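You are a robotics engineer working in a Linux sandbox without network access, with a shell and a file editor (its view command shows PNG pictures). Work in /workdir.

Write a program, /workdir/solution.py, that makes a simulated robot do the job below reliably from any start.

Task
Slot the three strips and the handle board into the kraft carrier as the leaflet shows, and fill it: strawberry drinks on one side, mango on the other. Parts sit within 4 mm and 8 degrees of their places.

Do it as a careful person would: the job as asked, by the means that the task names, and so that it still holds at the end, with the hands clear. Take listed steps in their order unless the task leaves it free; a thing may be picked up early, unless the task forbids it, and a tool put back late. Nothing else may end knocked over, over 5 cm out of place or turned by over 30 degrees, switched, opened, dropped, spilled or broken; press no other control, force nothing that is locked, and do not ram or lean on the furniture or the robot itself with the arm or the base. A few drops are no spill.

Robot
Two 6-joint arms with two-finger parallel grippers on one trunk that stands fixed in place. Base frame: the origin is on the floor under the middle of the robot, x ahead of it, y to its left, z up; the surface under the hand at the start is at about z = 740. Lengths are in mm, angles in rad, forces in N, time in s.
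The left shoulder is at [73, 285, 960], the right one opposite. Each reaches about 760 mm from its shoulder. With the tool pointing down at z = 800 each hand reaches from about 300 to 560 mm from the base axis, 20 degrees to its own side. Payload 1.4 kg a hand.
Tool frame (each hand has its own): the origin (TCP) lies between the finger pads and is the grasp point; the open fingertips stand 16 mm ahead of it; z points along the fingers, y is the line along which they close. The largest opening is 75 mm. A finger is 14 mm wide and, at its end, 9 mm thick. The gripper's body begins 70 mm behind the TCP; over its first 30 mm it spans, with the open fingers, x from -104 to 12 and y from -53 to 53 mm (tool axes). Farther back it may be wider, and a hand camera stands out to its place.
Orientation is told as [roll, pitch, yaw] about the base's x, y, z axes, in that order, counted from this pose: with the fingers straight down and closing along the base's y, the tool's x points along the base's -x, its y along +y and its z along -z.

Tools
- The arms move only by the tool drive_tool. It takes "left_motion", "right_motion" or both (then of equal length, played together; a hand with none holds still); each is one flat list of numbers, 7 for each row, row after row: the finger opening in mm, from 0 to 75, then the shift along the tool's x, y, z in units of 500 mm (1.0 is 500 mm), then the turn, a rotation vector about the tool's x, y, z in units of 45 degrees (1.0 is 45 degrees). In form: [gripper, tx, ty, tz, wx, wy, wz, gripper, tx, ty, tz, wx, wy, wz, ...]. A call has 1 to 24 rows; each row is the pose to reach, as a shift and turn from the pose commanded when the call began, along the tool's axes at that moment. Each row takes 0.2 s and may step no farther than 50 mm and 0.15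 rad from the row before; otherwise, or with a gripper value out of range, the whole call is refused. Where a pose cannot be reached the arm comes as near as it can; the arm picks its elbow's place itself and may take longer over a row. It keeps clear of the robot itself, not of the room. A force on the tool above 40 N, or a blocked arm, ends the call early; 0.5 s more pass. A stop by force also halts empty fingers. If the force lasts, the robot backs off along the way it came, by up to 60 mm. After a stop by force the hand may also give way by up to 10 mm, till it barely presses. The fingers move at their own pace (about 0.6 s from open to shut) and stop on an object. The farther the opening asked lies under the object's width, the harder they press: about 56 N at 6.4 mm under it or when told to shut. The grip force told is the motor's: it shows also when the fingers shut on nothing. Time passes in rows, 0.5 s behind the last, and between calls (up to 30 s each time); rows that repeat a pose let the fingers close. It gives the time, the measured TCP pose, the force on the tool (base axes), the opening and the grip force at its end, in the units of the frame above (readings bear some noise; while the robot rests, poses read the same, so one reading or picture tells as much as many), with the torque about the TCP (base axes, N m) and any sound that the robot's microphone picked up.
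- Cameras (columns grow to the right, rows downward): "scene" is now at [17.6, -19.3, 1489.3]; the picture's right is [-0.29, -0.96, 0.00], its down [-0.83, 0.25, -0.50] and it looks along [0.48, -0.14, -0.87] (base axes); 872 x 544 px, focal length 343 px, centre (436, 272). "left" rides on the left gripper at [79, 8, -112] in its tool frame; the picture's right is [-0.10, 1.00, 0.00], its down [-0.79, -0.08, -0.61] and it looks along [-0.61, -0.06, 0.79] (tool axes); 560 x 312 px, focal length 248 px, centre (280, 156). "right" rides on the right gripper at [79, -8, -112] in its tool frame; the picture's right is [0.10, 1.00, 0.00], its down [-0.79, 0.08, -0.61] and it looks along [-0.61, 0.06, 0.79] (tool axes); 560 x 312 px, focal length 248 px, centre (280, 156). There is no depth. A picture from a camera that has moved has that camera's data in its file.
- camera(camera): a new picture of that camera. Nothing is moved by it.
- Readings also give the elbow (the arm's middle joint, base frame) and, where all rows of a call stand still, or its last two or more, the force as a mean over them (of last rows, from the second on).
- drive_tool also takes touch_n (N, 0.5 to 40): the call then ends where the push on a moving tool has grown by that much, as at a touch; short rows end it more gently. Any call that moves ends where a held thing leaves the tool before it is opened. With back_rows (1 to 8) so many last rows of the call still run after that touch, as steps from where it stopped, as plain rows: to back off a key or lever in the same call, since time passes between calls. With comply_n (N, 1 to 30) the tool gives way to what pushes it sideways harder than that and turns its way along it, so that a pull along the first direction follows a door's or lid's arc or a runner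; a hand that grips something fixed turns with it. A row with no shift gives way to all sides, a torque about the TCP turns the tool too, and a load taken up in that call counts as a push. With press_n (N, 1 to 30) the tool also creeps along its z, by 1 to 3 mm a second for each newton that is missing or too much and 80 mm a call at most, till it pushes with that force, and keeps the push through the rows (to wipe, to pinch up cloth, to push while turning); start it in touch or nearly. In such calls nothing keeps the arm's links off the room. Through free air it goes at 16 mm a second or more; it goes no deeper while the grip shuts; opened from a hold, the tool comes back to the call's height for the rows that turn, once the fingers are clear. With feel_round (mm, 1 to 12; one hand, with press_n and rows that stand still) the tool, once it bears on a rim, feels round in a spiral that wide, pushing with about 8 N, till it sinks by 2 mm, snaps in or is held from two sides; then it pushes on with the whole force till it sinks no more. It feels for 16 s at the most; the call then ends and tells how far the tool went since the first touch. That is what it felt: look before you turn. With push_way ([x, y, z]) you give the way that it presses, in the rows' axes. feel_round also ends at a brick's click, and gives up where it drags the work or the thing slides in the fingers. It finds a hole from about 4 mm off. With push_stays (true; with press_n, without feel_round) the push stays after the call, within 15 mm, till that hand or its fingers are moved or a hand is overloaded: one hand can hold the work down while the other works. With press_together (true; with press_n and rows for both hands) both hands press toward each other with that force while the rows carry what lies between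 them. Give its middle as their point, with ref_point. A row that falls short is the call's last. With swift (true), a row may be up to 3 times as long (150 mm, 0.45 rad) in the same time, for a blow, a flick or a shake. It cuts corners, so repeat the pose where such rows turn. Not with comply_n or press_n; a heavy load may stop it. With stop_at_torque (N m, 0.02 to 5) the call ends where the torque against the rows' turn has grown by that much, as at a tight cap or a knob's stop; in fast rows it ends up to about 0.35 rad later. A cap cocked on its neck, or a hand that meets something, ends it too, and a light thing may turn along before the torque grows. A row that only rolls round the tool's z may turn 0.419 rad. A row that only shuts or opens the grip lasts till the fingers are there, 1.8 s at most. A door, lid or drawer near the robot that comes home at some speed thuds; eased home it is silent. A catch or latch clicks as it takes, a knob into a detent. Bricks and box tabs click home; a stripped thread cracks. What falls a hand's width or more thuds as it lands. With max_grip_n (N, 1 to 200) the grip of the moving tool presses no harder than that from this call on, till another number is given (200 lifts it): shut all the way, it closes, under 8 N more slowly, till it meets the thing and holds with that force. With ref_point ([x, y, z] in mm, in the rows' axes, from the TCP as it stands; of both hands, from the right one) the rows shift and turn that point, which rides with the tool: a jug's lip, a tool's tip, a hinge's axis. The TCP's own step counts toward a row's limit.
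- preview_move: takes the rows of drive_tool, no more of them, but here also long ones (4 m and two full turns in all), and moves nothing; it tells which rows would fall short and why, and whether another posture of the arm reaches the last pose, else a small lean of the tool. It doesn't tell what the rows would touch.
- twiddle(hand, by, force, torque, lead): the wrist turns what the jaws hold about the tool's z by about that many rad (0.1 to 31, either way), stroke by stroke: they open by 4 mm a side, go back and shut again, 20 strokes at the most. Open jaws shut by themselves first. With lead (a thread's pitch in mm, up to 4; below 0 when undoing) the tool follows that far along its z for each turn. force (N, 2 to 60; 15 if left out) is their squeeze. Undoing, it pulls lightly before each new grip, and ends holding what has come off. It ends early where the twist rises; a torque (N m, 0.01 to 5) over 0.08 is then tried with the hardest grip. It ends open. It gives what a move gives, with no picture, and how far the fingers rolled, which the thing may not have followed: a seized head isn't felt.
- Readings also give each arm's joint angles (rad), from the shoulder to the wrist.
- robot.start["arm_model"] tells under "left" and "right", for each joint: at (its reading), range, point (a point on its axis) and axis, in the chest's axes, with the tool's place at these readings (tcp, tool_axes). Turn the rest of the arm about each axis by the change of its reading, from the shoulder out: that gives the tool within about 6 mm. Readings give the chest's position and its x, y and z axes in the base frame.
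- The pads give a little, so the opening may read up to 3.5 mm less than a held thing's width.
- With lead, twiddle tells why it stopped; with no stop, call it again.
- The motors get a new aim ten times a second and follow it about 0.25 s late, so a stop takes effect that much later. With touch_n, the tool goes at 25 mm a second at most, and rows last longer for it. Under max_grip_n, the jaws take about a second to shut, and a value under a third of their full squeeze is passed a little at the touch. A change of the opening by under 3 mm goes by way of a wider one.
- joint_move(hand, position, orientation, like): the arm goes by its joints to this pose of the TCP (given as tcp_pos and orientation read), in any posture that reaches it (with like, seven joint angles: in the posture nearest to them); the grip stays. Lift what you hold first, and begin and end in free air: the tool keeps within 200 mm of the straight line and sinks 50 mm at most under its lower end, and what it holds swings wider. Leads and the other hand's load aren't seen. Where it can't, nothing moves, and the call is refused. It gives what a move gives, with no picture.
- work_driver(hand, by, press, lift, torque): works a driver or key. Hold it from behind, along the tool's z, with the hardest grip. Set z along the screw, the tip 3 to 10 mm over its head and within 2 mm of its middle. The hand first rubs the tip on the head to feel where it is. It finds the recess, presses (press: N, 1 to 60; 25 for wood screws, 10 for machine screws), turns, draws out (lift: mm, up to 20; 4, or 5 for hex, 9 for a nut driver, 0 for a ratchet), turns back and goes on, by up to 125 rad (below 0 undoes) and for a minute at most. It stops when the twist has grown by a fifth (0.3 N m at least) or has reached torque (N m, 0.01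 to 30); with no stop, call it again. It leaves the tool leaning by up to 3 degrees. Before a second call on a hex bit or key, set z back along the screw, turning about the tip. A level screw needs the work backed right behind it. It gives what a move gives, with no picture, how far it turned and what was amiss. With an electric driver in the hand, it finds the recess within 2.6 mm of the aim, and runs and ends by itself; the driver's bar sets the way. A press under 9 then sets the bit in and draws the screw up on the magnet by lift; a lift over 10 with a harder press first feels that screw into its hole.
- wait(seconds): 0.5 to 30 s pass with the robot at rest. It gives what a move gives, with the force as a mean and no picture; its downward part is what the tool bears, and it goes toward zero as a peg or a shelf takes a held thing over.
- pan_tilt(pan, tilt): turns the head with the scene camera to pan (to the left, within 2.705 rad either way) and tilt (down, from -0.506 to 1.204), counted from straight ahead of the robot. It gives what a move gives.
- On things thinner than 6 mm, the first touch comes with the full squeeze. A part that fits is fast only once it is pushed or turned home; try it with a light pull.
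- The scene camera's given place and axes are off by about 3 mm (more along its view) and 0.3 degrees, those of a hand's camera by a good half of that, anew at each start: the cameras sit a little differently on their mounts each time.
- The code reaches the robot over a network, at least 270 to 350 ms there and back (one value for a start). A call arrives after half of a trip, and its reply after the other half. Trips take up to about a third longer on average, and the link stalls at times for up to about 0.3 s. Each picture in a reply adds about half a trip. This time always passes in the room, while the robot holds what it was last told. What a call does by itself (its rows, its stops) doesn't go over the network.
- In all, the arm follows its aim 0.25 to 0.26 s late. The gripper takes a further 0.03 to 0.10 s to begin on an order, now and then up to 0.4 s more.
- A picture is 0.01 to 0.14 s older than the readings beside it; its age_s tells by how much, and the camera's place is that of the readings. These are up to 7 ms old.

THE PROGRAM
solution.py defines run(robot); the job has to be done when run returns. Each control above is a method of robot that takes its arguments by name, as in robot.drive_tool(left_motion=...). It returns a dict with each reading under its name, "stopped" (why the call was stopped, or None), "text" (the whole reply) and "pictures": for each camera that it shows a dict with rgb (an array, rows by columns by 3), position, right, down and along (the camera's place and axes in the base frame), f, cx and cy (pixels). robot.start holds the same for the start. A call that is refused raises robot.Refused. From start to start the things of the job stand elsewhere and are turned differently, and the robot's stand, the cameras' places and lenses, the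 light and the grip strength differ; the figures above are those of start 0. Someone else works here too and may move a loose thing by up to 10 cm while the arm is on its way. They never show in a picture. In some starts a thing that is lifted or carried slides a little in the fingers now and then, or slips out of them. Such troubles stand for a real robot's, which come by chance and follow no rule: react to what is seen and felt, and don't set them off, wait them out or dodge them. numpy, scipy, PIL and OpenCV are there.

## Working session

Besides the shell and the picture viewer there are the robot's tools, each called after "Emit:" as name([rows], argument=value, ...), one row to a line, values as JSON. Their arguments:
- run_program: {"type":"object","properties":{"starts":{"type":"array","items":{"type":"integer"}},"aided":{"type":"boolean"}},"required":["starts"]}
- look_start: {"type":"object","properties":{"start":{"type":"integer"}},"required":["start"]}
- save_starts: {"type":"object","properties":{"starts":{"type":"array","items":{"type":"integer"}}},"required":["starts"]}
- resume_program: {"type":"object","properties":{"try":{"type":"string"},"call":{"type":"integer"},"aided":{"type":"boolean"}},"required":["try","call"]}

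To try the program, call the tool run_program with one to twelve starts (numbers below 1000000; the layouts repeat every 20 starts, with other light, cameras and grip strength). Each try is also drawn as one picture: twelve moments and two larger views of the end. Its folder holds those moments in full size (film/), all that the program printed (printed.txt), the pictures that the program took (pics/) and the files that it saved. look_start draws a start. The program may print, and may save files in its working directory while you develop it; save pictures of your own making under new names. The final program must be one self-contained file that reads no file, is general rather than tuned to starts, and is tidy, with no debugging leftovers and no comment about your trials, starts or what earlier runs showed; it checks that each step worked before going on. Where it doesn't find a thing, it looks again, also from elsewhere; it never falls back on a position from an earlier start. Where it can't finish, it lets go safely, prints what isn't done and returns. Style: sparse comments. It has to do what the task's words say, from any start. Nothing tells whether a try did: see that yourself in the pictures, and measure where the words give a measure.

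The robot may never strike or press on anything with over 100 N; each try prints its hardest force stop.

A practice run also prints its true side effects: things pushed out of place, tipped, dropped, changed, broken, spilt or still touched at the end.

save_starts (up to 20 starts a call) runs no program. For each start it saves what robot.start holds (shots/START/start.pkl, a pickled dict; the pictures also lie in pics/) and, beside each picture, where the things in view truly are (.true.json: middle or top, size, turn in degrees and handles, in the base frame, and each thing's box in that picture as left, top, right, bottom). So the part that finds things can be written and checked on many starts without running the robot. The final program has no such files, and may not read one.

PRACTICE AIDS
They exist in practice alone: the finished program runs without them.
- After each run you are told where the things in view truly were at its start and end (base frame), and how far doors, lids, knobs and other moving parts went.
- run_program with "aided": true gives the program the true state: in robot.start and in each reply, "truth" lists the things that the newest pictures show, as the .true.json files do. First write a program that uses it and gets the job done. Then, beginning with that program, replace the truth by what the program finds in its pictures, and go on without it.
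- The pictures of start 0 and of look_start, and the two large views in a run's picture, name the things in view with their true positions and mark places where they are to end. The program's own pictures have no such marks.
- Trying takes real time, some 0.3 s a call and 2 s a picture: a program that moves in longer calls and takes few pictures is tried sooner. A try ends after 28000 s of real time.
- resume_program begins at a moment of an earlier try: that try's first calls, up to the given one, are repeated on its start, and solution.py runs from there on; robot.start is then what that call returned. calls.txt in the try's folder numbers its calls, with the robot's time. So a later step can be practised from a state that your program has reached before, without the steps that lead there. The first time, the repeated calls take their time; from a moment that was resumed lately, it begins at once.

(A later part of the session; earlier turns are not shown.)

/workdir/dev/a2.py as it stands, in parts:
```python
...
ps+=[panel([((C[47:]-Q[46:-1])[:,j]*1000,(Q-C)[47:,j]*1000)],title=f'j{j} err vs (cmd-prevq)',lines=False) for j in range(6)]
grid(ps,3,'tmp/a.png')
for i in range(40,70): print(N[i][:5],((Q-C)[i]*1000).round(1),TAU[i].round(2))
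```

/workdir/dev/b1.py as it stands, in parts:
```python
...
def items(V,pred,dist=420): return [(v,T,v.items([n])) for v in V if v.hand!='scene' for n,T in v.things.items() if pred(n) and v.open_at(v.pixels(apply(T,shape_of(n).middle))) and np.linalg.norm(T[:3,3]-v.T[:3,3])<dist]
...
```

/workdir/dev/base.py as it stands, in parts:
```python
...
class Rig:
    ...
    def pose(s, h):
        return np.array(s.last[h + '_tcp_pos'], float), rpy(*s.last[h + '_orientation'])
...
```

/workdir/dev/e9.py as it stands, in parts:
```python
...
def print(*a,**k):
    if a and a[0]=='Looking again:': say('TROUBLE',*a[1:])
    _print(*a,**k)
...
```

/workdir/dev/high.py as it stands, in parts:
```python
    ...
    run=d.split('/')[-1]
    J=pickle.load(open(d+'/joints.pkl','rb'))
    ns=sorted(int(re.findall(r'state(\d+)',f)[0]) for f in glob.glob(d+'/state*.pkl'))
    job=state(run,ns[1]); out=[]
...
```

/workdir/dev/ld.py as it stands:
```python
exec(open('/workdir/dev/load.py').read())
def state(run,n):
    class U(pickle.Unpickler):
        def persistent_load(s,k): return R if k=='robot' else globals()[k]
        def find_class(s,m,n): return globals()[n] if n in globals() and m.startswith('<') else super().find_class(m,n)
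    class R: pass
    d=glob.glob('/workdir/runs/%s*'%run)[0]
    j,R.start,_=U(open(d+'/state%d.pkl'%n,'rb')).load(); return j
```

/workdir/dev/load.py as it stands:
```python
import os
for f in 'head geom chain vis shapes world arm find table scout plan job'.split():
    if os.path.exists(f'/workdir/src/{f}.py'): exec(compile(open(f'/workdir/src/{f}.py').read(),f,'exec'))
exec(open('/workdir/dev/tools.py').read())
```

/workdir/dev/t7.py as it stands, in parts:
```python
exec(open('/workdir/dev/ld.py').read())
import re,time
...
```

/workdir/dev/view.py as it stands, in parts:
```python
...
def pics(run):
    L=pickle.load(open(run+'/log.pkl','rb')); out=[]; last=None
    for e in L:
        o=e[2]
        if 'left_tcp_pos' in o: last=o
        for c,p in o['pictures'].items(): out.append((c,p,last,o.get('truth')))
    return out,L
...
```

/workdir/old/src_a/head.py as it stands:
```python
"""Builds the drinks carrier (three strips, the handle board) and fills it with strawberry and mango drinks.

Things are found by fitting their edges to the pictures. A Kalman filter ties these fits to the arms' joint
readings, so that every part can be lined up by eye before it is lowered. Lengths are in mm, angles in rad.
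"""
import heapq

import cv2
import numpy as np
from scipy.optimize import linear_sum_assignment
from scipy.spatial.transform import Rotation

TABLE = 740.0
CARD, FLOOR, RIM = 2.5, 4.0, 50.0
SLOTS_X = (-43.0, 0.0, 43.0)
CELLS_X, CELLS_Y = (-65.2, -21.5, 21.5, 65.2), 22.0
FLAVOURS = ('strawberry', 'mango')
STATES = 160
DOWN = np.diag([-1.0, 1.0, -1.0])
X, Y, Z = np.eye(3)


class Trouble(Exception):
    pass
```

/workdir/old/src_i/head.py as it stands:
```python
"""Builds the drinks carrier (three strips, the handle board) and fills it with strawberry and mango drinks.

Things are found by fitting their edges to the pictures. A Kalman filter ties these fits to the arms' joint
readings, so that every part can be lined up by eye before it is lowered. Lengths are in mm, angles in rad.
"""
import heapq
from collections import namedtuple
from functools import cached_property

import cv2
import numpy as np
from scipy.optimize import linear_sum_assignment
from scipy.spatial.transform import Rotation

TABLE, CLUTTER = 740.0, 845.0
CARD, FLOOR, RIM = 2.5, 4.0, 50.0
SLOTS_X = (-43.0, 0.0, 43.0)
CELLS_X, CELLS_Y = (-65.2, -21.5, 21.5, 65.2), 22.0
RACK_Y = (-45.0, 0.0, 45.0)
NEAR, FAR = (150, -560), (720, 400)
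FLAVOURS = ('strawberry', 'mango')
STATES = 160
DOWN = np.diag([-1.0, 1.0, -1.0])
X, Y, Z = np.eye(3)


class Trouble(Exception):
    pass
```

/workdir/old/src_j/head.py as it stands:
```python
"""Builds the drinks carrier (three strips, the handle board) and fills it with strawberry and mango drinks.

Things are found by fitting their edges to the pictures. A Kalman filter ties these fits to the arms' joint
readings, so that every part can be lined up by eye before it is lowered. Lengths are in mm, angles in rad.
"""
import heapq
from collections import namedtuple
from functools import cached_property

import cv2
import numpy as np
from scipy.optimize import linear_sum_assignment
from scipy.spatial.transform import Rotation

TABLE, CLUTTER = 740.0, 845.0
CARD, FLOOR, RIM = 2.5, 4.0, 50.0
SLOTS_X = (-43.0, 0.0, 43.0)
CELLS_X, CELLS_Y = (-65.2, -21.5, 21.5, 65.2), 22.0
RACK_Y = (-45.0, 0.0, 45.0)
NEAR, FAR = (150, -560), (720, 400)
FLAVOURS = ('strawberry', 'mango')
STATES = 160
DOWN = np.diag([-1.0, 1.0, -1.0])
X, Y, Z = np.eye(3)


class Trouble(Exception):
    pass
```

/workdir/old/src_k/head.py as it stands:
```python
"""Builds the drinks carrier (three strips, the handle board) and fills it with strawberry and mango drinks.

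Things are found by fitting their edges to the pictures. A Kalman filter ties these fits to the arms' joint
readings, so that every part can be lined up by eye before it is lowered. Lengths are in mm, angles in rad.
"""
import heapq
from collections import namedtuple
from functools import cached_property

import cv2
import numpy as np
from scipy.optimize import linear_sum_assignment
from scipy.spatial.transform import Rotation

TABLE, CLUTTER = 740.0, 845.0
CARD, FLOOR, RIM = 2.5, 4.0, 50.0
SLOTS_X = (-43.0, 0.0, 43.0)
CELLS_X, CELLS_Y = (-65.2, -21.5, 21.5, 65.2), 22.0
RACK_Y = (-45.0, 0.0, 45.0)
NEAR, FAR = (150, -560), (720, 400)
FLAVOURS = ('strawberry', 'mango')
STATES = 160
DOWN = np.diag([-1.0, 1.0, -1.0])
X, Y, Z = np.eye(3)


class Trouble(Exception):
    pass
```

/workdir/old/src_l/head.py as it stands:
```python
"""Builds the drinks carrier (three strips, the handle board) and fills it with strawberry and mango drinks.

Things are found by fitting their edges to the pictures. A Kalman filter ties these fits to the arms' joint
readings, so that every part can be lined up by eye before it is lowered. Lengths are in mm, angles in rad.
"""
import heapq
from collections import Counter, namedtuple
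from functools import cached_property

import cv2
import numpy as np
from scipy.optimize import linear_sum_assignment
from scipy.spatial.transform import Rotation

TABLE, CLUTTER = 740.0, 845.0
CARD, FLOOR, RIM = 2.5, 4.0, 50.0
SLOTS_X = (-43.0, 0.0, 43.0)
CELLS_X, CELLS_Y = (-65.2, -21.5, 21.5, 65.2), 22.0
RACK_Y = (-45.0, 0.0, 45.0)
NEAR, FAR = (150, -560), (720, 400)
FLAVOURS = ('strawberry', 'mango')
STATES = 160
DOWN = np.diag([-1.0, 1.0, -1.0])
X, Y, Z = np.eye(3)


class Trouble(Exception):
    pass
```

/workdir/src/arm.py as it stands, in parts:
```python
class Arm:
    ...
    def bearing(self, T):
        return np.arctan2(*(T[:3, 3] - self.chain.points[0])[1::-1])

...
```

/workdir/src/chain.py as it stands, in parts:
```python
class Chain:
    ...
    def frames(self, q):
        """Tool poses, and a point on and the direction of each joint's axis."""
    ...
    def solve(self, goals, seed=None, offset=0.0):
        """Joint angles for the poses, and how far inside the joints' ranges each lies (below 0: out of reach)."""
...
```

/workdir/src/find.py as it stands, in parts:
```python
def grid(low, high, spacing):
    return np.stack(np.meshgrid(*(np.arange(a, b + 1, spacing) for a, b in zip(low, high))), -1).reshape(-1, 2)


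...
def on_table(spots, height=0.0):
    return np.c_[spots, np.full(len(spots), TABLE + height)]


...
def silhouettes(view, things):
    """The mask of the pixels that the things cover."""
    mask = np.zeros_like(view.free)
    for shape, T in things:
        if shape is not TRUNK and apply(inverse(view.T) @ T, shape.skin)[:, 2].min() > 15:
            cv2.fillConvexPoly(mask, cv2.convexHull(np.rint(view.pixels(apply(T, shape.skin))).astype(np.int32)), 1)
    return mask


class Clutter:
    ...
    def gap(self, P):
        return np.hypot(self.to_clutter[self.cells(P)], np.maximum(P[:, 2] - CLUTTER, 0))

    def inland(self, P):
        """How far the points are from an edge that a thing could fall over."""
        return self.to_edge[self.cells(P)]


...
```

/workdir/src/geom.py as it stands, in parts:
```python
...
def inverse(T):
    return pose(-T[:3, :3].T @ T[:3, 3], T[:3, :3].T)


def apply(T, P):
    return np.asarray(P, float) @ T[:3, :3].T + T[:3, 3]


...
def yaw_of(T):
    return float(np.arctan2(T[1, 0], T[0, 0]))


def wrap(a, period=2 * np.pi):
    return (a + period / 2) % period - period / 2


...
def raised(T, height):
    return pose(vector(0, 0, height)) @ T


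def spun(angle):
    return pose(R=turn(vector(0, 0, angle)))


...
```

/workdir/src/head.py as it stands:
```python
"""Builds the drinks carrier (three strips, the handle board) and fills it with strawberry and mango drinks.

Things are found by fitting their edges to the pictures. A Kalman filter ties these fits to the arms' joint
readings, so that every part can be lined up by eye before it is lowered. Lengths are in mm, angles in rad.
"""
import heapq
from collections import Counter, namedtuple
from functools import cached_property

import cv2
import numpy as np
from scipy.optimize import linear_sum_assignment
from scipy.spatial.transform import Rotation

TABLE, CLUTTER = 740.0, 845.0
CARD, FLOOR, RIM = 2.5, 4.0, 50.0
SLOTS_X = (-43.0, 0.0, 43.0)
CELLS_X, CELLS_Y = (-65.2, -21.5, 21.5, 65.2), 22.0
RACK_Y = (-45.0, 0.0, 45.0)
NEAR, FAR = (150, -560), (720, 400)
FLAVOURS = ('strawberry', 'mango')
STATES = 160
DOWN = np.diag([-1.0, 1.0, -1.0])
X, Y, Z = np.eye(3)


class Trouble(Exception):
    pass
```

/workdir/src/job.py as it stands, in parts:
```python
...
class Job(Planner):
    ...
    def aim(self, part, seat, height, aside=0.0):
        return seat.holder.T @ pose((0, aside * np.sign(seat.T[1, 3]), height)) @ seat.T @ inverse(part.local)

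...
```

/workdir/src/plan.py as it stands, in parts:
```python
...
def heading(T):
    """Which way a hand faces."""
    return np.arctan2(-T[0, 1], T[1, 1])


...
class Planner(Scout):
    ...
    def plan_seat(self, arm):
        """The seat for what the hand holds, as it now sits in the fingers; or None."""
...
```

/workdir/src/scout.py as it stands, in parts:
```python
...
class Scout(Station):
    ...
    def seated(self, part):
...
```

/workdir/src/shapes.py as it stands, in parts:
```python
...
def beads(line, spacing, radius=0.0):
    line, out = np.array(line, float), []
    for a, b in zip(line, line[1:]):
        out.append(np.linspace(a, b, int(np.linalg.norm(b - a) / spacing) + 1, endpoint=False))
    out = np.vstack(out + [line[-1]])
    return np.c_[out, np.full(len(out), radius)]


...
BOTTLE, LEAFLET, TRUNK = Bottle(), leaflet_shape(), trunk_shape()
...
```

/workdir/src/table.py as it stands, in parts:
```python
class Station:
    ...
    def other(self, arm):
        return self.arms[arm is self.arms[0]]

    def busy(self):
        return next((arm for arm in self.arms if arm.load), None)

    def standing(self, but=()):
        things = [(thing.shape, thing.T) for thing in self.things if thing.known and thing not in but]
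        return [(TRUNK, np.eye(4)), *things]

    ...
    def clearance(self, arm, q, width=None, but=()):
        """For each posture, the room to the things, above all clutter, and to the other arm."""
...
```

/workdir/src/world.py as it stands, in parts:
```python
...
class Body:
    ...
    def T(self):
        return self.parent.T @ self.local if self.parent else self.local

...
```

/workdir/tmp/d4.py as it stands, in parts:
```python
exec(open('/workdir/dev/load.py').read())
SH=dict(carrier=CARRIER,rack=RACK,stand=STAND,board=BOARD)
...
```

```bash
cd /workdir && cat > dev/u1.py <<'E'
exec(open('/workdir/dev/load.py').read())
import re
tiles=[]
for d in sorted(glob.glob('/workdir/runs/053_*')):
    run=d.split('/')[-1]
    J=pickle.load(open(d+'/joints.pkl','rb'))
    ns=sorted(int(re.findall(r'state(\d+)',f)[0]) for f in glob.glob(d+'/state*.pkl'))
    job=state(run,ns[1])
    sc=1.1; im=np.full((400,620,3),255,np.uint8)
    px=lambda P: np.int32(np.c_[(260-P[:,1])*sc,(560-P[:,0])*sc])
    G=grid((200,-300),(560,260),5.); ok=job.clutter.inland(G)>0
    for u in px(G[ok]): cv2.circle(im,tuple(u),3,(200,230,200),-1)
    for u in px(G[job.clutter.gap(on_table(G))<1]): cv2.circle(im,tuple(u),3,(160,160,160),-1)
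    for h in job.holders:
        c,hf=h.shape.box; R=np.array([(c[0]+a*hf[0],c[1]+b*hf[1],0) for a,b in((1,1),(1,-1),(-1,-1),(-1,1))])
        cv2.polylines(im,[px(apply(h.T,R))],True,(30,80,140),2)
    for f,bs in job.bottles.items():
        for b in bs: cv2.circle(im,tuple(px(b.T[None,:3,3])[0]),int(19*sc),(150,80,255) if f[0]=='s' else (0,160,255),2)
    job8=[state(run,n) for n in ns]
    first=next(n for n,j in zip(ns,job8) if j.seated(j.board))
    hs=[]
    for j in J:
        if j['load'] and j['call']>first:
            arm=job.arms[j['hand']=='right']; T=arm.chain.frames(np.vstack([j['q0'],j['path']]))[0]; P=T[:,:3,3]+8*T[:,:3,2]
            cv2.polylines(im,[px(P)],False,(255,0,0),1,cv2.LINE_AA)
            if np.linalg.norm((P[-1]-P[0])[:2])>40: hs.append((P[0,2]-TABLE-80,P[:,2].max()-TABLE-80,len(P)))
    cv2.putText(im,run,(5,15),0,.5,(0,0,0)); tiles.append(im); print(run,[tuple(np.int32(h)) for h in np.array(hs)].__repr__().replace('np.int32',''))
cv2.imwrite('tmp/a.png',np.vstack([np.hstack(tiles[i:i+3]) for i in (0,3,6)]))
E
python dev/u1.py
```

```text
Traceback (most recent call last):
  File "/workdir/dev/u1.py", line 8, in <module>
    job=state(run,ns[1])
        ^^^^^
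NameError: name 'state' is not defined
```

```bash
cd /workdir && cat dev/load.py; sed -i '1s/load.py/ld.py/' dev/u1.py; python dev/u1.py
```

```text
import os
for f in 'head geom chain vis shapes world arm find table scout plan job'.split():
    if os.path.exists(f'/workdir/src/{f}.py'): exec(compile(open(f'/workdir/src/{f}.py').read(),f,'exec'))
exec(open('/workdir/dev/tools.py').read())
053_start120 [((72), (148), (21)), ((72), (202), (17)), ((73), (181), (21)), ((78), (173), (13)), ((74), (150), (13)), ((71), (118), (7)), ((74), (129), (19)), ((74), (120), (16))]
053_start121 [((69), (145), (22)), ((73), (162), (14)), ((74), (140), (27)), ((72), (192), (23)), ((69), (125), (9)), ((75), (145), (19)), ((72), (136), (11)), ((72), (187), (20))]
053_start122 [((73), (134), (12)), ((72), (186), (20)), ((73), (191), (17)), ((72), (152), (20)), ((74), (107), (17)), ((73), (190), (24)), ((72), (155), (21)), ((65), (148), (14))]
053_start123 [((73), (144), (20)), ((75), (137), (18)), ((73), (149), (21)), ((78), (119), (22)), ((70), (119), (11)), ((74), (152), (22)), ((73), (136), (13)), ((74), (105), (12))]
053_start124 [((71), (194), (20)), ((72), (186), (15)), ((73), (157), (25)), ((72), (141), (21)), ((74), (132), (21)), ((73), (143), (22)), ((74), (138), (16)), ((74), (170), (18))]
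053_start125 [((74), (121), (20)), ((75), (161), (16)), ((74), (150), (17)), ((75), (202), (18)), ((74), (187), (25)), ((73), (119), (8)), ((76), (163), (16)), ((70), (117), (8))]
053_start126 [((79), (154), (19)), ((74), (118), (8)), ((75), (142), (27)), ((73), (158), (20)), ((71), (116), (5)), ((72), (144), (19)), ((74), (169), (14)), ((72), (144), (23))]
053_start127 [((76), (178), (21)), ((76), (152), (24)), ((77), (155), (20)), ((72), (117), (28)), ((74), (161), (18)), ((72), (146), (14)), ((75), (118), (9)), ((73), (149), (20))]
053_start128 [((73), (125), (14)), ((75), (196), (14)), ((73), (156), (13)), ((72), (215), (30)), ((74), (133), (21)), ((72), (120), (12)), ((72), (130), (21)), ((73), (164), (25))]
053_start129 [((74), (143), (13)), ((72), (154), (15)), ((75), (150), (20)), ((75), (167), (24)), ((75), (171), (22)), ((75), (159), (20)), ((73), (109), (14)), ((74), (160), (23))]
```

View /workdir/tmp/a.png

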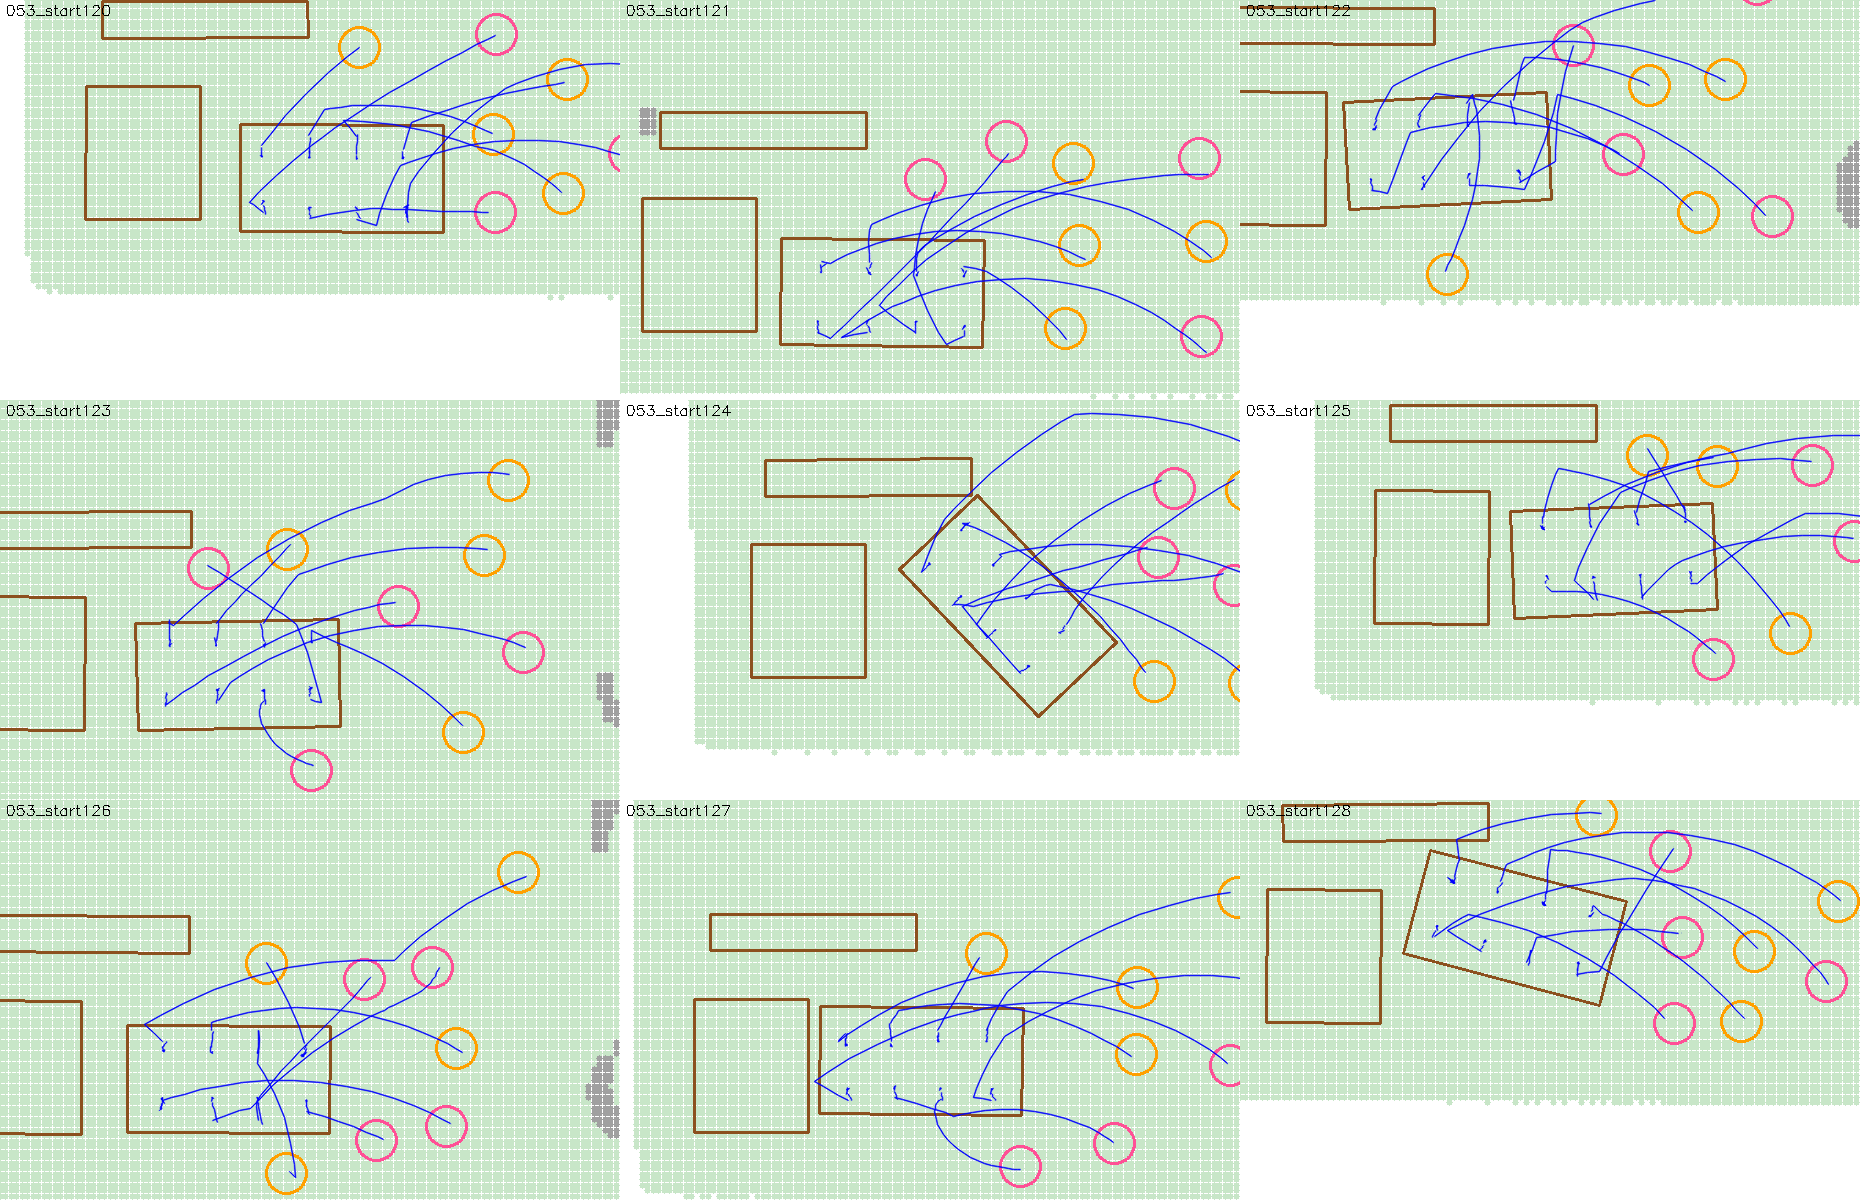

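```bash
cd /workdir && cat src/head.py | tail -15; cat > dev/u2.py <<'E'
import glob,re,pickle,numpy as np
np.set_printoptions(suppress=True,precision=0)
for d in sorted(glob.glob('/workdir/runs/0[3-5]*')):
    try: L=open(d+'/trace.txt').read().split('\n')
    except: continue
    if not any('slipped' in l for l in L): continue
    try: P=pickle.load(open(d+'/pics.pkl','rb'))
    except: continue
    cur=None; inj=False; last=0
    for i,l in enumerate(L):
        m=re.match(r'==== PICK (\w+)',l)
        if m: cur=m[1]; inj=False; pk=i
        m=re.match(r' look (\d+)',l)
        if m: last=int(m[1])
        if l.startswith('DROP'): inj=l[5:60]
        if 'TROUBLE a part slipped' in l and cur and re.match(r'[sm]\d$',cur):
            before=[e for e in P[:last+1] if e['hand']=='scene'][-1]; after=[e for e in P[last+1:] if e['hand']=='scene']
            lastpos=dict(P[last]['things']).get(cur)
            s=''
            if after and after[0]['truth']:
                known=[T[:2,3] for n,T in P[last]['things'] if re.match(r'[sm]\d$',n) and n!=cur]
                for t in after[0]['truth']:
                    if 'drink' in t['name'] and 'carrier' not in t['name'] and min(np.linalg.norm(np.array(t['centre'][:2])-k) for k in known)>8: s+=' %s%s z%s'%(t['name'][0],np.array(t['centre'][:2]),np.array(t['foot_top_z'])-740)
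            prev=[x for x in L[pk:i] if x.startswith(('====',' travel','  slide'))][-1][:22]
            print(d.split('/')[-1],cur,'INJ '+inj[9:17] if inj else 'nat','|',prev,'| last seen',lastpos[:3,3] if lastpos is not None else None,'->',s)
E
python dev/u2.py
```

```text
TABLE, CLUTTER = 740.0, 845.0
CARD, FLOOR, RIM = 2.5, 4.0, 50.0
SLOTS_X = (-43.0, 0.0, 43.0)
CELLS_X, CELLS_Y = (-65.2, -21.5, 21.5, 65.2), 22.0
RACK_Y = (-45.0, 0.0, 45.0)
NEAR, FAR = (150, -560), (720, 400)
FLAVOURS = ('strawberry', 'mango')
STATES = 160
DOWN = np.diag([-1.0, 1.0, -1.0])
X, Y, Z = np.eye(3)


class Trouble(Exception):
    pass
035_start36 s3 INJ 'travel' | ==== INSERT s3 right | last seen [ 534. -229.  810.] ->  s[490.  52.] z[-7. 45.] m[538.  42.] z[ 0. 84.]
035_start36 s1 INJ 'travel' | ==== INSERT s1 left | last seen [ 382. -126.  813.] ->  s[490.  55.] z[-7. 45.] s[460. -57.] z[-8. 45.] m[508. -58.] z[ 0. 84.]
035_start38 s3 INJ 'lift'), |   slide right [ 417.6  | last seen [ 422. -168.  740.] ->  s[ 323. -258.] z[ 0. 84.] s[ 409. -179.] z[ 0. 84.] m[ 332. -188.] z[ 0. 84.] m[ 406. -250.] z[ 0. 84.] m[ 513. -299.] z[ 0. 84.] m[ 396. -314.] z[ 0. 84.]
035_start38 s0 nat |   slide right [ 277.7  | last seen [ 278. -172.  740.] ->  s[ 273. -176.] z[ 0. 84.] s[ 323. -258.] z[ 0. 84.] m[ 332. -188.] z[ 0. 84.] m[ 406. -250.] z[ 0. 84.] m[ 513. -299.] z[ 0. 84.] m[ 396. -314.] z[ 0. 84.]
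035_start38 m3 INJ 'travel' | ==== INSERT m3 right | last seen [ 525. -287.  814.] ->  m[ 314. -193.] z[ 0. 84.] m[ 306. -107.] z[ 4. 88.] m[ 391. -135.] z[-4. 42.] m[ 396. -314.] z[ 0. 84.]
035_start38 m0 nat |   slide right [ 405.3  | last seen [ 408. -306.  740.] ->  m[ 306. -107.] z[ 4. 88.] m[ 391. -135.] z[-4. 42.] m[ 336. -319.] z[-1. 39.]
037_start38 m1 INJ 'lift'), |   slide right [ 412.9  | last seen [ 416. -243.  740.] ->  m[ 332. -188.] z[ 0. 84.] m[ 407. -248.] z[ 0. 84.] m[ 513. -299.] z[ 0. 84.] m[ 396. -314.] z[ 0. 84.]
037_start38 m2 INJ 'travel' | ==== INSERT m2 right | last seen [ 337. -184.  812.] ->  m[ 422. -132.] z[-7. 45.] m[ 407. -248.] z[ 0. 84.] m[ 513. -299.] z[ 0. 84.] m[ 396. -314.] z[ 0. 84.]
037_start38 m3 INJ 'lift'), |   slide right [ 523.8  | last seen [ 525. -287.  740.] ->  m[ 422. -132.] z[-7. 45.] m[ 512. -299.] z[ 0. 84.] m[ 396. -314.] z[ 0. 84.]
039_start46 m3 nat |   slide right [ 492.9  | last seen [ 496. -218.  740.] ->  m[ 316. -238.] z[-5. 43.]
042_start79 m0 nat |   slide right [536.1 - | last seen [541. -41. 740.] ->  s[409. -30.] z[ 4. 88.] s[ 405. -118.] z[ 4. 88.] s[407. -73.] z[ 4. 88.] m[451. -32.] z[ 4. 88.] m[ 447. -118.] z[ 4. 88.] m[454.  10.] z[ 4. 88.] m[527. -52.] z[ 0. 84.]
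042_start79 m0 nat |   slide right [529.4 - | last seen [533. -44. 740.] ->  s[409. -30.] z[ 4. 88.] s[ 405. -118.] z[ 4. 88.] s[407. -73.] z[ 4. 88.] m[451. -32.] z[ 4. 88.] m[ 447. -118.] z[ 4. 88.] m[454.  10.] z[ 4. 88.] m[525. -53.] z[ 0. 84.]
044_start68 m1 INJ 'travel' |  travel left [235. 410 | last seen [550. -67. 810.] ->  s[436.  80.] z[ 4. 88.] s[407. -48.] z[ 4. 88.] s[427.  34.] z[ 4. 88.] m[501. -63.] z[-6. 45.] m[ 358. -193.] z[ 0. 84.] m[ 422. -204.] z[ 0. 84.] m[448. -58.] z[ 4. 88.]
044_start68 m3 INJ 'travel' | ==== INSERT m3 right | last seen [ 427. -210.  812.] ->  s[436.  80.] z[ 4. 88.] s[407. -48.] z[ 4. 88.] s[427.  34.] z[ 4. 88.] m[498. -62.] z[-7. 45.] m[ 358. -193.] z[ 0. 84.] m[ 436. -207.] z[-7. 45.] m[448. -58.] z[ 4. 88.]
044_start68 m1 nat |   slide right [ 405.   | last seen [ 407. -133.  789.] ->  s[436.  80.] z[ 4. 88.] s[417.  -6.] z[ 4. 88.] s[406. -48.] z[ 4. 88.] s[427.  35.] z[ 4. 88.] m[ 399. -127.] z[ 0. 84.] m[481.  68.] z[ 4. 88.] m[456. -18.] z[ 4. 88.] m[448. -58.] z[ 4. 88.]
045_start61 s2 INJ 'travel' | ==== INSERT s2 right | last seen [ 403. -273.  812.] ->  s[ 370. -179.] z[-6. 44.] m[ 408. -154.] z[ 0. 84.]
045_start61 s0 nat |   slide right [ 239.8  | last seen [ 242. -271.  740.] ->  s[ 370. -179.] z[-6. 44.] s[ 249. -267.] z[ 0. 84.] m[ 408. -154.] z[ 0. 84.]
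045_start61 s0 INJ 'lift'), |   slide right [ 240.7  | last seen [ 242. -271.  740.] ->  s[ 370. -179.] z[-6. 44.] s[ 245. -269.] z[ 0. 84.] m[ 408. -154.] z[ 0. 84.]
045_start68 m2 INJ 'travel' | ==== INSERT m2 right | last seen [551. -64. 811.] ->  s[436.  80.] z[ 4. 88.] s[413.  -3.] z[ 4. 88.] m[545. -25.] z[-5. 43.] m[444. -57.] z[ 4. 88.] m[ 422. -204.] z[ 0. 84.] m[ 468. -280.] z[ 0. 84.]
045_start68 m3 INJ 'travel' | ==== INSERT m3 right | last seen [ 426. -210.  811.] ->  s[436.  80.] z[ 4. 88.] s[413.  -3.] z[ 4. 88.] m[556. -14.] z[-8. 46.] m[444. -57.] z[ 4. 88.] m[544. -87.] z[-2. 40.] m[ 468. -280.] z[ 0. 84.]
046_start62 s2 nat |  travel left [235. 410 | last seen [517. -42. 811.] ->  s[457. -62.] z[-4. 42.]
047_start62 m1 nat |   slide right [ 485.   | last seen [ 491. -179.  740.] ->  m[ 489. -175.] z[ 0. 84.]
053_start128 s0 nat |   slide left [ 359.4 - | last seen [ 361. -136.  740.] ->  s[ 358. -126.] z[ 0. 84.] s[ 511. -127.] z[ 0. 84.] m[544. -60.] z[ 0. 84.]
053_start128 s3 nat |   slide left [ 435.4 - | last seen [ 440. -145.  740.] ->  s[438.  83.] z[ 4. 88.] s[406. -41.] z[ 4. 88.] s[ 434. -137.] z[ 0. 84.] m[544. -60.] z[ 0. 84.]
```

```bash
cd /workdir && cat src/head.py | head -14; cat src/geom.py src/chain.py; grep -n "def on_table" -A4 src/*.py; grep -n "def grid" -A4 src/*.py; cat dev/sub.py
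```

```text
"""Builds the drinks carrier (three strips, the handle board) and fills it with strawberry and mango drinks.

Things are found by fitting their edges to the pictures. A Kalman filter ties these fits to the arms' joint
readings, so that every part can be lined up by eye before it is lowered. Lengths are in mm, angles in rad.
"""
import heapq
from collections import Counter, namedtuple
from functools import cached_property

import cv2
import numpy as np
from scipy.optimize import linear_sum_assignment
from scipy.spatial.transform import Rotation



def turn(v):
    return Rotation.from_rotvec(np.asarray(v, float)).as_matrix()


def turn_vector(R):
    return Rotation.from_matrix(R).as_rotvec()


def pose(p=(0, 0, 0), R=np.eye(3)):
    T = np.zeros((np.shape(p)[:-1] or np.shape(R)[:-2]) + (4, 4))
    T[..., :3, :3], T[..., :3, 3], T[..., 3, 3] = R, p, 1
    return T


def vector(x, y, z):
    return np.stack(np.broadcast_arrays(x, y, z), -1)


def inverse(T):
    return pose(-T[:3, :3].T @ T[:3, 3], T[:3, :3].T)


def apply(T, P):
    return np.asarray(P, float) @ T[:3, :3].T + T[:3, 3]


def flat(x, y, yaw, z=TABLE):
    return pose((x, y, z), turn(Z * yaw))


def step(d):
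    return pose(d[:3], turn(d[3:]))


def unstep(T):
    return np.r_[T[:3, 3], turn_vector(T[:3, :3])]


def yaw_of(T):
    return float(np.arctan2(T[1, 0], T[0, 0]))


def wrap(a, period=2 * np.pi):
    return (a + period / 2) % period - period / 2


def unit(v):
    return v / np.maximum(np.linalg.norm(v, axis=-1, keepdims=True), 1e-9)


def raised(T, height):
    return pose(vector(0, 0, height)) @ T


def spun(angle):
    return pose(R=turn(vector(0, 0, angle)))


def hand_pose(p, yaw, tilt=0.0, roll=0.0):
    """Fingers down and closing across the heading yaw; tilt points them forward along it."""
    return pose(p, Rotation.from_euler('ZYX', vector(yaw, -tilt, roll)).as_matrix() @ DOWN)


class Chain:
    """Kinematics of one arm, for many postures at once."""

    def __init__(self, start, hand):
        model = start['arm_model'][hand]
        self.used = [i for i, a in enumerate(model['axis']) if np.linalg.norm(a) > .5]
        chest = pose(start['chest position'], Rotation.from_matrix(np.transpose(start['chest axes'])).as_matrix())
        self.at = np.array(model['at'])[self.used]
        self.low, self.high = np.array(model['range'])[self.used].T
        self.points = apply(chest, np.array(model['point'])[self.used])
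        self.axes = unit(np.array(model['axis'])[self.used]) @ chest[:3, :3].T
        self.tool = chest @ pose(model['tcp'], Rotation.from_matrix(np.transpose(model['tool_axes'])).as_matrix())

    def frames(self, q):
        """Tool poses, and a point on and the direction of each joint's axis."""
        q = np.atleast_2d(q)
        T, points, axes = np.tile(np.eye(4), (len(q), 1, 1)), [], []
        for p, a, angle in zip(self.points, self.axes, (q - self.at).T):
            points.append(T[:, :3, :3] @ p + T[:, :3, 3])
            axes.append(T[:, :3, :3] @ a)
            K = np.cross(np.eye(3), a)
            S = np.tile(np.eye(4), (len(q), 1, 1))
            S[:, :3, :3] += np.sin(angle)[:, None, None] * K + (1 - np.cos(angle))[:, None, None] * (K @ K)
            S[:, :3, 3] = p - S[:, :3, :3] @ p
            T = T @ S
        return T @ self.tool, np.stack(points, 1), np.stack(axes, 1)

    def forward(self, q):
        return self.frames(q)[0][0]

    def solve(self, goals, seed=None, offset=0.0):
        """Joint angles for the poses, and how far inside the joints' ranges each lies (below 0: out of reach)."""
        goals = np.reshape(goals, (-1, 4, 4))
        if seed is None:
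            q = np.tile([0, .6, 1.3, 1.0, np.pi / 2, 0], (len(goals), 1))
            way = goals[:, :3, 3] - 170 * goals[:, :3, 2] - 44 * goals[:, :3, 0] - self.points[0]
            bearing = np.arctan2(way[:, 1], way[:, 0])
            q[:, 0] = bearing * self.axes[0, 2]
            q[:, 5] = wrap(np.arctan2(-goals[:, 0, 1], goals[:, 1, 1]) - bearing) * -self.axes[0, 2]
        else:
            q = np.array(np.broadcast_to(seed, (len(goals), 6)))
        for _ in range(30):
            T, points, axes = self.frames(q)
            miss = np.c_[goals[:, :3, 3] - T[:, :3, 3],
                         200 * turn_vector(goals[:, :3, :3] @ T[:, :3, :3].transpose(0, 2, 1))]
            if np.abs(miss).max() < .01:
                break
            Jt = np.concatenate([np.cross(axes, T[:, None, :3, 3] - points), 200 * axes], 2)
            d = np.linalg.solve(Jt @ Jt.transpose(0, 2, 1) + 30 * np.eye(6), Jt @ miss[..., None])[..., 0]
            q = np.clip(q + d / np.maximum(1, np.abs(d).max(1, keepdims=True) / .4), self.low - .1, self.high + .1)
            q[:, 2] = np.maximum(q[:, 2], .32)
        read = q - offset
        room = np.minimum(np.minimum(read - self.low, self.high - read).min(1), (read[:, 2] - .4) / 2)
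        return q, np.where(np.abs(miss).max(1) < .3, room, -1)
src/find.py:14:def on_table(spots, height=0.0):
src/find.py-15-    return np.c_[spots, np.full(len(spots), TABLE + height)]
src/find.py-16-
src/find.py-17-
src/find.py-18-def loose_root(shift=4.0, angle=3.0):
src/find.py:3:def grid(low, high, spacing):
src/find.py-4-    return np.stack(np.meshgrid(*(np.arange(a, b + 1, spacing) for a, b in zip(low, high))), -1).reshape(-1, 2)
src/find.py-5-
src/find.py-6-
src/find.py-7-def lookup(view, image, P, unseen=0):
def sub(p,*pairs):
    p='/workdir/'+(p if '/' in p else 'src/%s.py'%p); s=open(p).read()
    for a,b in pairs:
        assert s.count(a)==1,(p,a,s.count(a)); s=s.replace(a,b)
    open(p,'w').write(s)
```

```bash
cd /workdir && cat > dev/u3.py <<'E'
exec(open('/workdir/dev/ld.py').read())
import re,sys
from scipy.spatial import cKDTree
from scipy.sparse import csr_array
from scipy.sparse.csgraph import dijkstra
from scipy.ndimage import gaussian_filter1d
SKIM=22.
def harm(self,arm,feet):
    below=np.min([gap(shape,T,on_table(feet[:,:2],10)) for shape,T in self.standing([arm.load])],0)
    below=np.minimum(below,self.clutter.gap(on_table(feet[:,:2])))
    inland,height=self.clutter.inland(feet),feet[:,2]-TABLE
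    topples=np.where(np.minimum(below,inland)<22,1,np.clip((height-25)/70,.05,1))
    return topples*(.06+np.exp(-inland/60))*(1+height/100)
def low_way(self,arm,goal):
    hands=np.array([arm.T,goal]); ends=hands@arm.load.local; feet=ends[:,:3,3]
    bearings=np.array([arm.bearing(T) for T in hands]); 
    swing=np.diff(bearings+wrap(np.array([heading(T) for T in hands])-bearings))
    at_ends=self.clearance(arm,arm.solve(hands)[0])[:,::2]
    def postures(P):
        away=np.linalg.norm(P[:,None,:2]-feet[:,:2],axis=2)
        q,room=arm.solve(pose(P)@spun(yaw_of(ends[0])+swing*away[:,0]/away.sum(1))@inverse(arm.load.local))
        need=np.minimum((at_ends-2+.15*away[...,None]).min(1),(12,self.MARGIN))
        slack=np.full(len(P),-99.); ok=room>.02
        slack[ok]=(self.clearance(arm,q[ok])[:,::2]-need[ok]).min(1)
        return q,slack
    spots=np.vstack([feet[:,:2],grid(feet[:,:2].min(0)-70,feet[:,:2].max(0)+70,17.)])
    nodes=np.vstack([feet,*(on_table(spots,h) for h in (SKIM,46,68,86,104,128))])
    slack=postures(nodes)[1]; slack[:2]=9
    nodes,slack=nodes[slack>0],slack[slack>0]
    i,j=cKDTree(nodes).query_pairs(30,output_type='ndarray').T
    cost=harm(self,arm,nodes)+.01+.02*np.exp(-slack/4)
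    far,came=dijkstra(csr_array(((cost[i]+cost[j])*(1+np.linalg.norm(nodes[i]-nodes[j],axis=1)),(i,j)),(len(nodes),)*2),False,1,True)
    if np.isinf(far[0]): return None,None
    way=[0]
    while way[-1]!=1: way.append(came[way[-1]])
    P=gaussian_filter1d(beads(nodes[[0,*way,1]],8)[:,:3],1.5,0,mode='nearest')
    q,slack=postures(P)
    return P,slack
tiles=[]
for d in sorted(glob.glob('/workdir/runs/053_*'))[int(sys.argv[1]):int(sys.argv[2])]:
    run=d.split('/')[-1]
    ns=sorted(int(re.findall(r'state(\d+)',f)[0]) for f in glob.glob(d+'/state*.pkl'))
    job=state(run,ns[1])
    sc=1.2; im=np.full((420,640,3),255,np.uint8)
    px=lambda P: np.int32(np.c_[(180-P[:,1])*sc,(580-P[:,0])*sc])
    G=grid((200,-380),(580,180),4.); ok=job.clutter.inland(G)>0
    for u in px(G[ok]): cv2.circle(im,tuple(u),4,(220,240,220),-1)
    for u in px(G[job.clutter.gap(on_table(G))<1]): cv2.circle(im,tuple(u),3,(160,160,160),-1)
    for h in job.holders:
        c,hf=h.shape.box; R=np.array([(c[0]+a*hf[0],c[1]+b*hf[1],0) for a,b in((1,1),(1,-1),(-1,-1),(-1,1))])
        cv2.polylines(im,[px(apply(h.T,R))],True,(30,80,140),2)
    for f,bs in job.bottles.items():
        for b in bs: cv2.circle(im,tuple(px(b.T[None,:3,3])[0]),int(19*sc),(150,80,255) if f[0]=='s' else (0,160,255),2)
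    out=[]
    for n in ns:
        j=state(run,n); arm=j.busy()
        if not arm or arm.load.shape is not BOTTLE: continue
        part=arm.load
        q=arm.solve(raised(arm.T,TABLE+SKIM-part.T[2,3]))[0][0]; arm.read=arm.read+q-arm.q
        seat=j.plan_seat(arm)
        if not seat: continue
        hover=59; shifts=np.array([(hover+up,aside) for up in range(6,60,8) for aside in (10,20,30)])
        poses=np.array([j.aim(part,seat,*s) for s in shifts]); q,room=arm.solve(poses)
        value=np.minimum(j.clearance(arm,q)[:,0],12)+shifts@(-.1,-.1)+100*np.minimum(room,.06)
        k=(value-99*(room<0)).argmax()
        if j.clearance(arm,q[k:k+1])[0,2]<18: o=j.other(arm); o.read=o.read+o.solve(o.rest)[0][0]-o.q
        t=time.process_time(); P,slack=low_way(j,arm,poses[k]); t=time.process_time()-t
        if P is None: out.append('None'); continue
        h=P[:,2]-TABLE
        for a,b,z in zip(px(P),px(P)[1:],h): cv2.line(im,tuple(a),tuple(b),(0,160,0) if z<50 else (255,0,0) if z<90 else (0,0,255),2,cv2.LINE_AA)
        out.append('%s%s h%.0f sl%.0f %.1fs'%(arm.hand[0],shifts[k],h.max(),slack.min(),t))
    cv2.putText(im,run,(5,15),0,.5,(0,0,0)); tiles.append(im); print(run,' | '.join(out),flush=True)
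cv2.imwrite('tmp/a.png',np.vstack([np.hstack(tiles[i:i+3]) for i in range(0,len(tiles),3)]))
E
nproc; python dev/u3.py 0 9
```

```text
2
053_start120 r[65 10] h86 sl1 4.2s | r[65 10] h86 sl1 5.1s | r[65 20] h128 sl-1 3.8s | l[65 20] h69 sl1 2.9s | r[65 10] h69 sl-0 3.7s | r[65 10] h69 sl-1 2.3s | r[73 20] h76 sl2 2.4s | r[73 20] h76 sl2 1.6s
053_start121 l[65 10] h86 sl2 4.7s | r[65 10] h69 sl0 1.9s | r[65 20] h128 sl-1 3.0s | r[73 20] h128 sl2 6.1s | l[65 20] h68 sl1 2.3s | r[65 20] h69 sl-0 3.2s | r[65 20] h68 sl2 2.9s | r[73 20] h76 sl2 2.8s
053_start122 r[65 10] h86 sl0 2.3s | l[65 10] h86 sl2 2.6s | l[65 20] h69 sl-3 2.7s | r[65 20] h128 sl-1 7.2s | r[65 10] h69 sl-0 1.8s | l[65 20] h128 sl-1 2.3s | r[65 20] h69 sl1 4.7s | l[65 20] h86 sl-0 4.8s
053_start123 l[65 20] h86 sl0 4.6s | l[65 20] h86 sl3 3.0s | r[65 20] h104 sl-1 4.7s | l[65 20] h69 sl1 1.1s | l[65 20] h68 sl1 2.4s | r[65 20] h99 sl1 5.9s | r[65 20] h99 sl-0 4.1s | r[73 20] h76 sl2 2.1s
053_start124 r[65 20] h103 sl0 7.0s | r[65 20] h86 sl1 4.9s | r[65 20] h128 sl-1 2.8s | r[73 20] h128 sl2 2.7s | r[65 20] h68 sl1 4.4s | r[65 20] h68 sl0 3.9s | r[65 20] h68 sl1 3.0s | r[73 20] h76 sl2 4.6s
053_start125 r[65 10] h69 sl-0 2.3s | r[65 10] h104 sl0 2.9s | r[73 20] h76 sl0 2.7s | r[73 20] h76 sl1 4.2s | r[65 10] h86 sl2 4.6s | r[65 10] h86 sl2 1.6s | r[73 20] h104 sl0 3.4s | r[73 20] h82 sl2 1.4s
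053_start126 l[65 10] h86 sl0 2.7s | r[65 10] h69 sl0 1.3s | r[65 20] h128 sl1 3.8s | r[73 20] h128 sl1 2.8s | l[65 10] h69 sl-0 2.1s | r[65 20] h69 sl2 6.5s | l[73 20] h76 sl-0 2.1s | r[73 20] h82 sl2 3.6s
053_start127 r[65 10] h69 sl-1 4.8s | r[65 10] h104 sl1 3.9s | r[73 20] h128 sl3 2.4s | l[73 20] h76 sl-1 1.3s | r[65 20] h85 sl-1 4.2s | r[65 10] h68 sl-0 6.2s | r[73 20] h82 sl2 2.0s | r[73 20] h76 sl2 3.0s
053_start128 l[65 10] h85 sl3 3.0s | r[65 10] h86 sl1 3.4s | l[65 10] h69 sl1 3.6s | l[73 20] h76 sl-1 2.6s | l[65 20] h69 sl0 2.6s | r[73 20] h104 sl-0 3.7s | r[65 10] h68 sl1 3.1s | r[65 10] h86 sl3 1.8s | None | r[65 20] h84 sl4 3.2s
```

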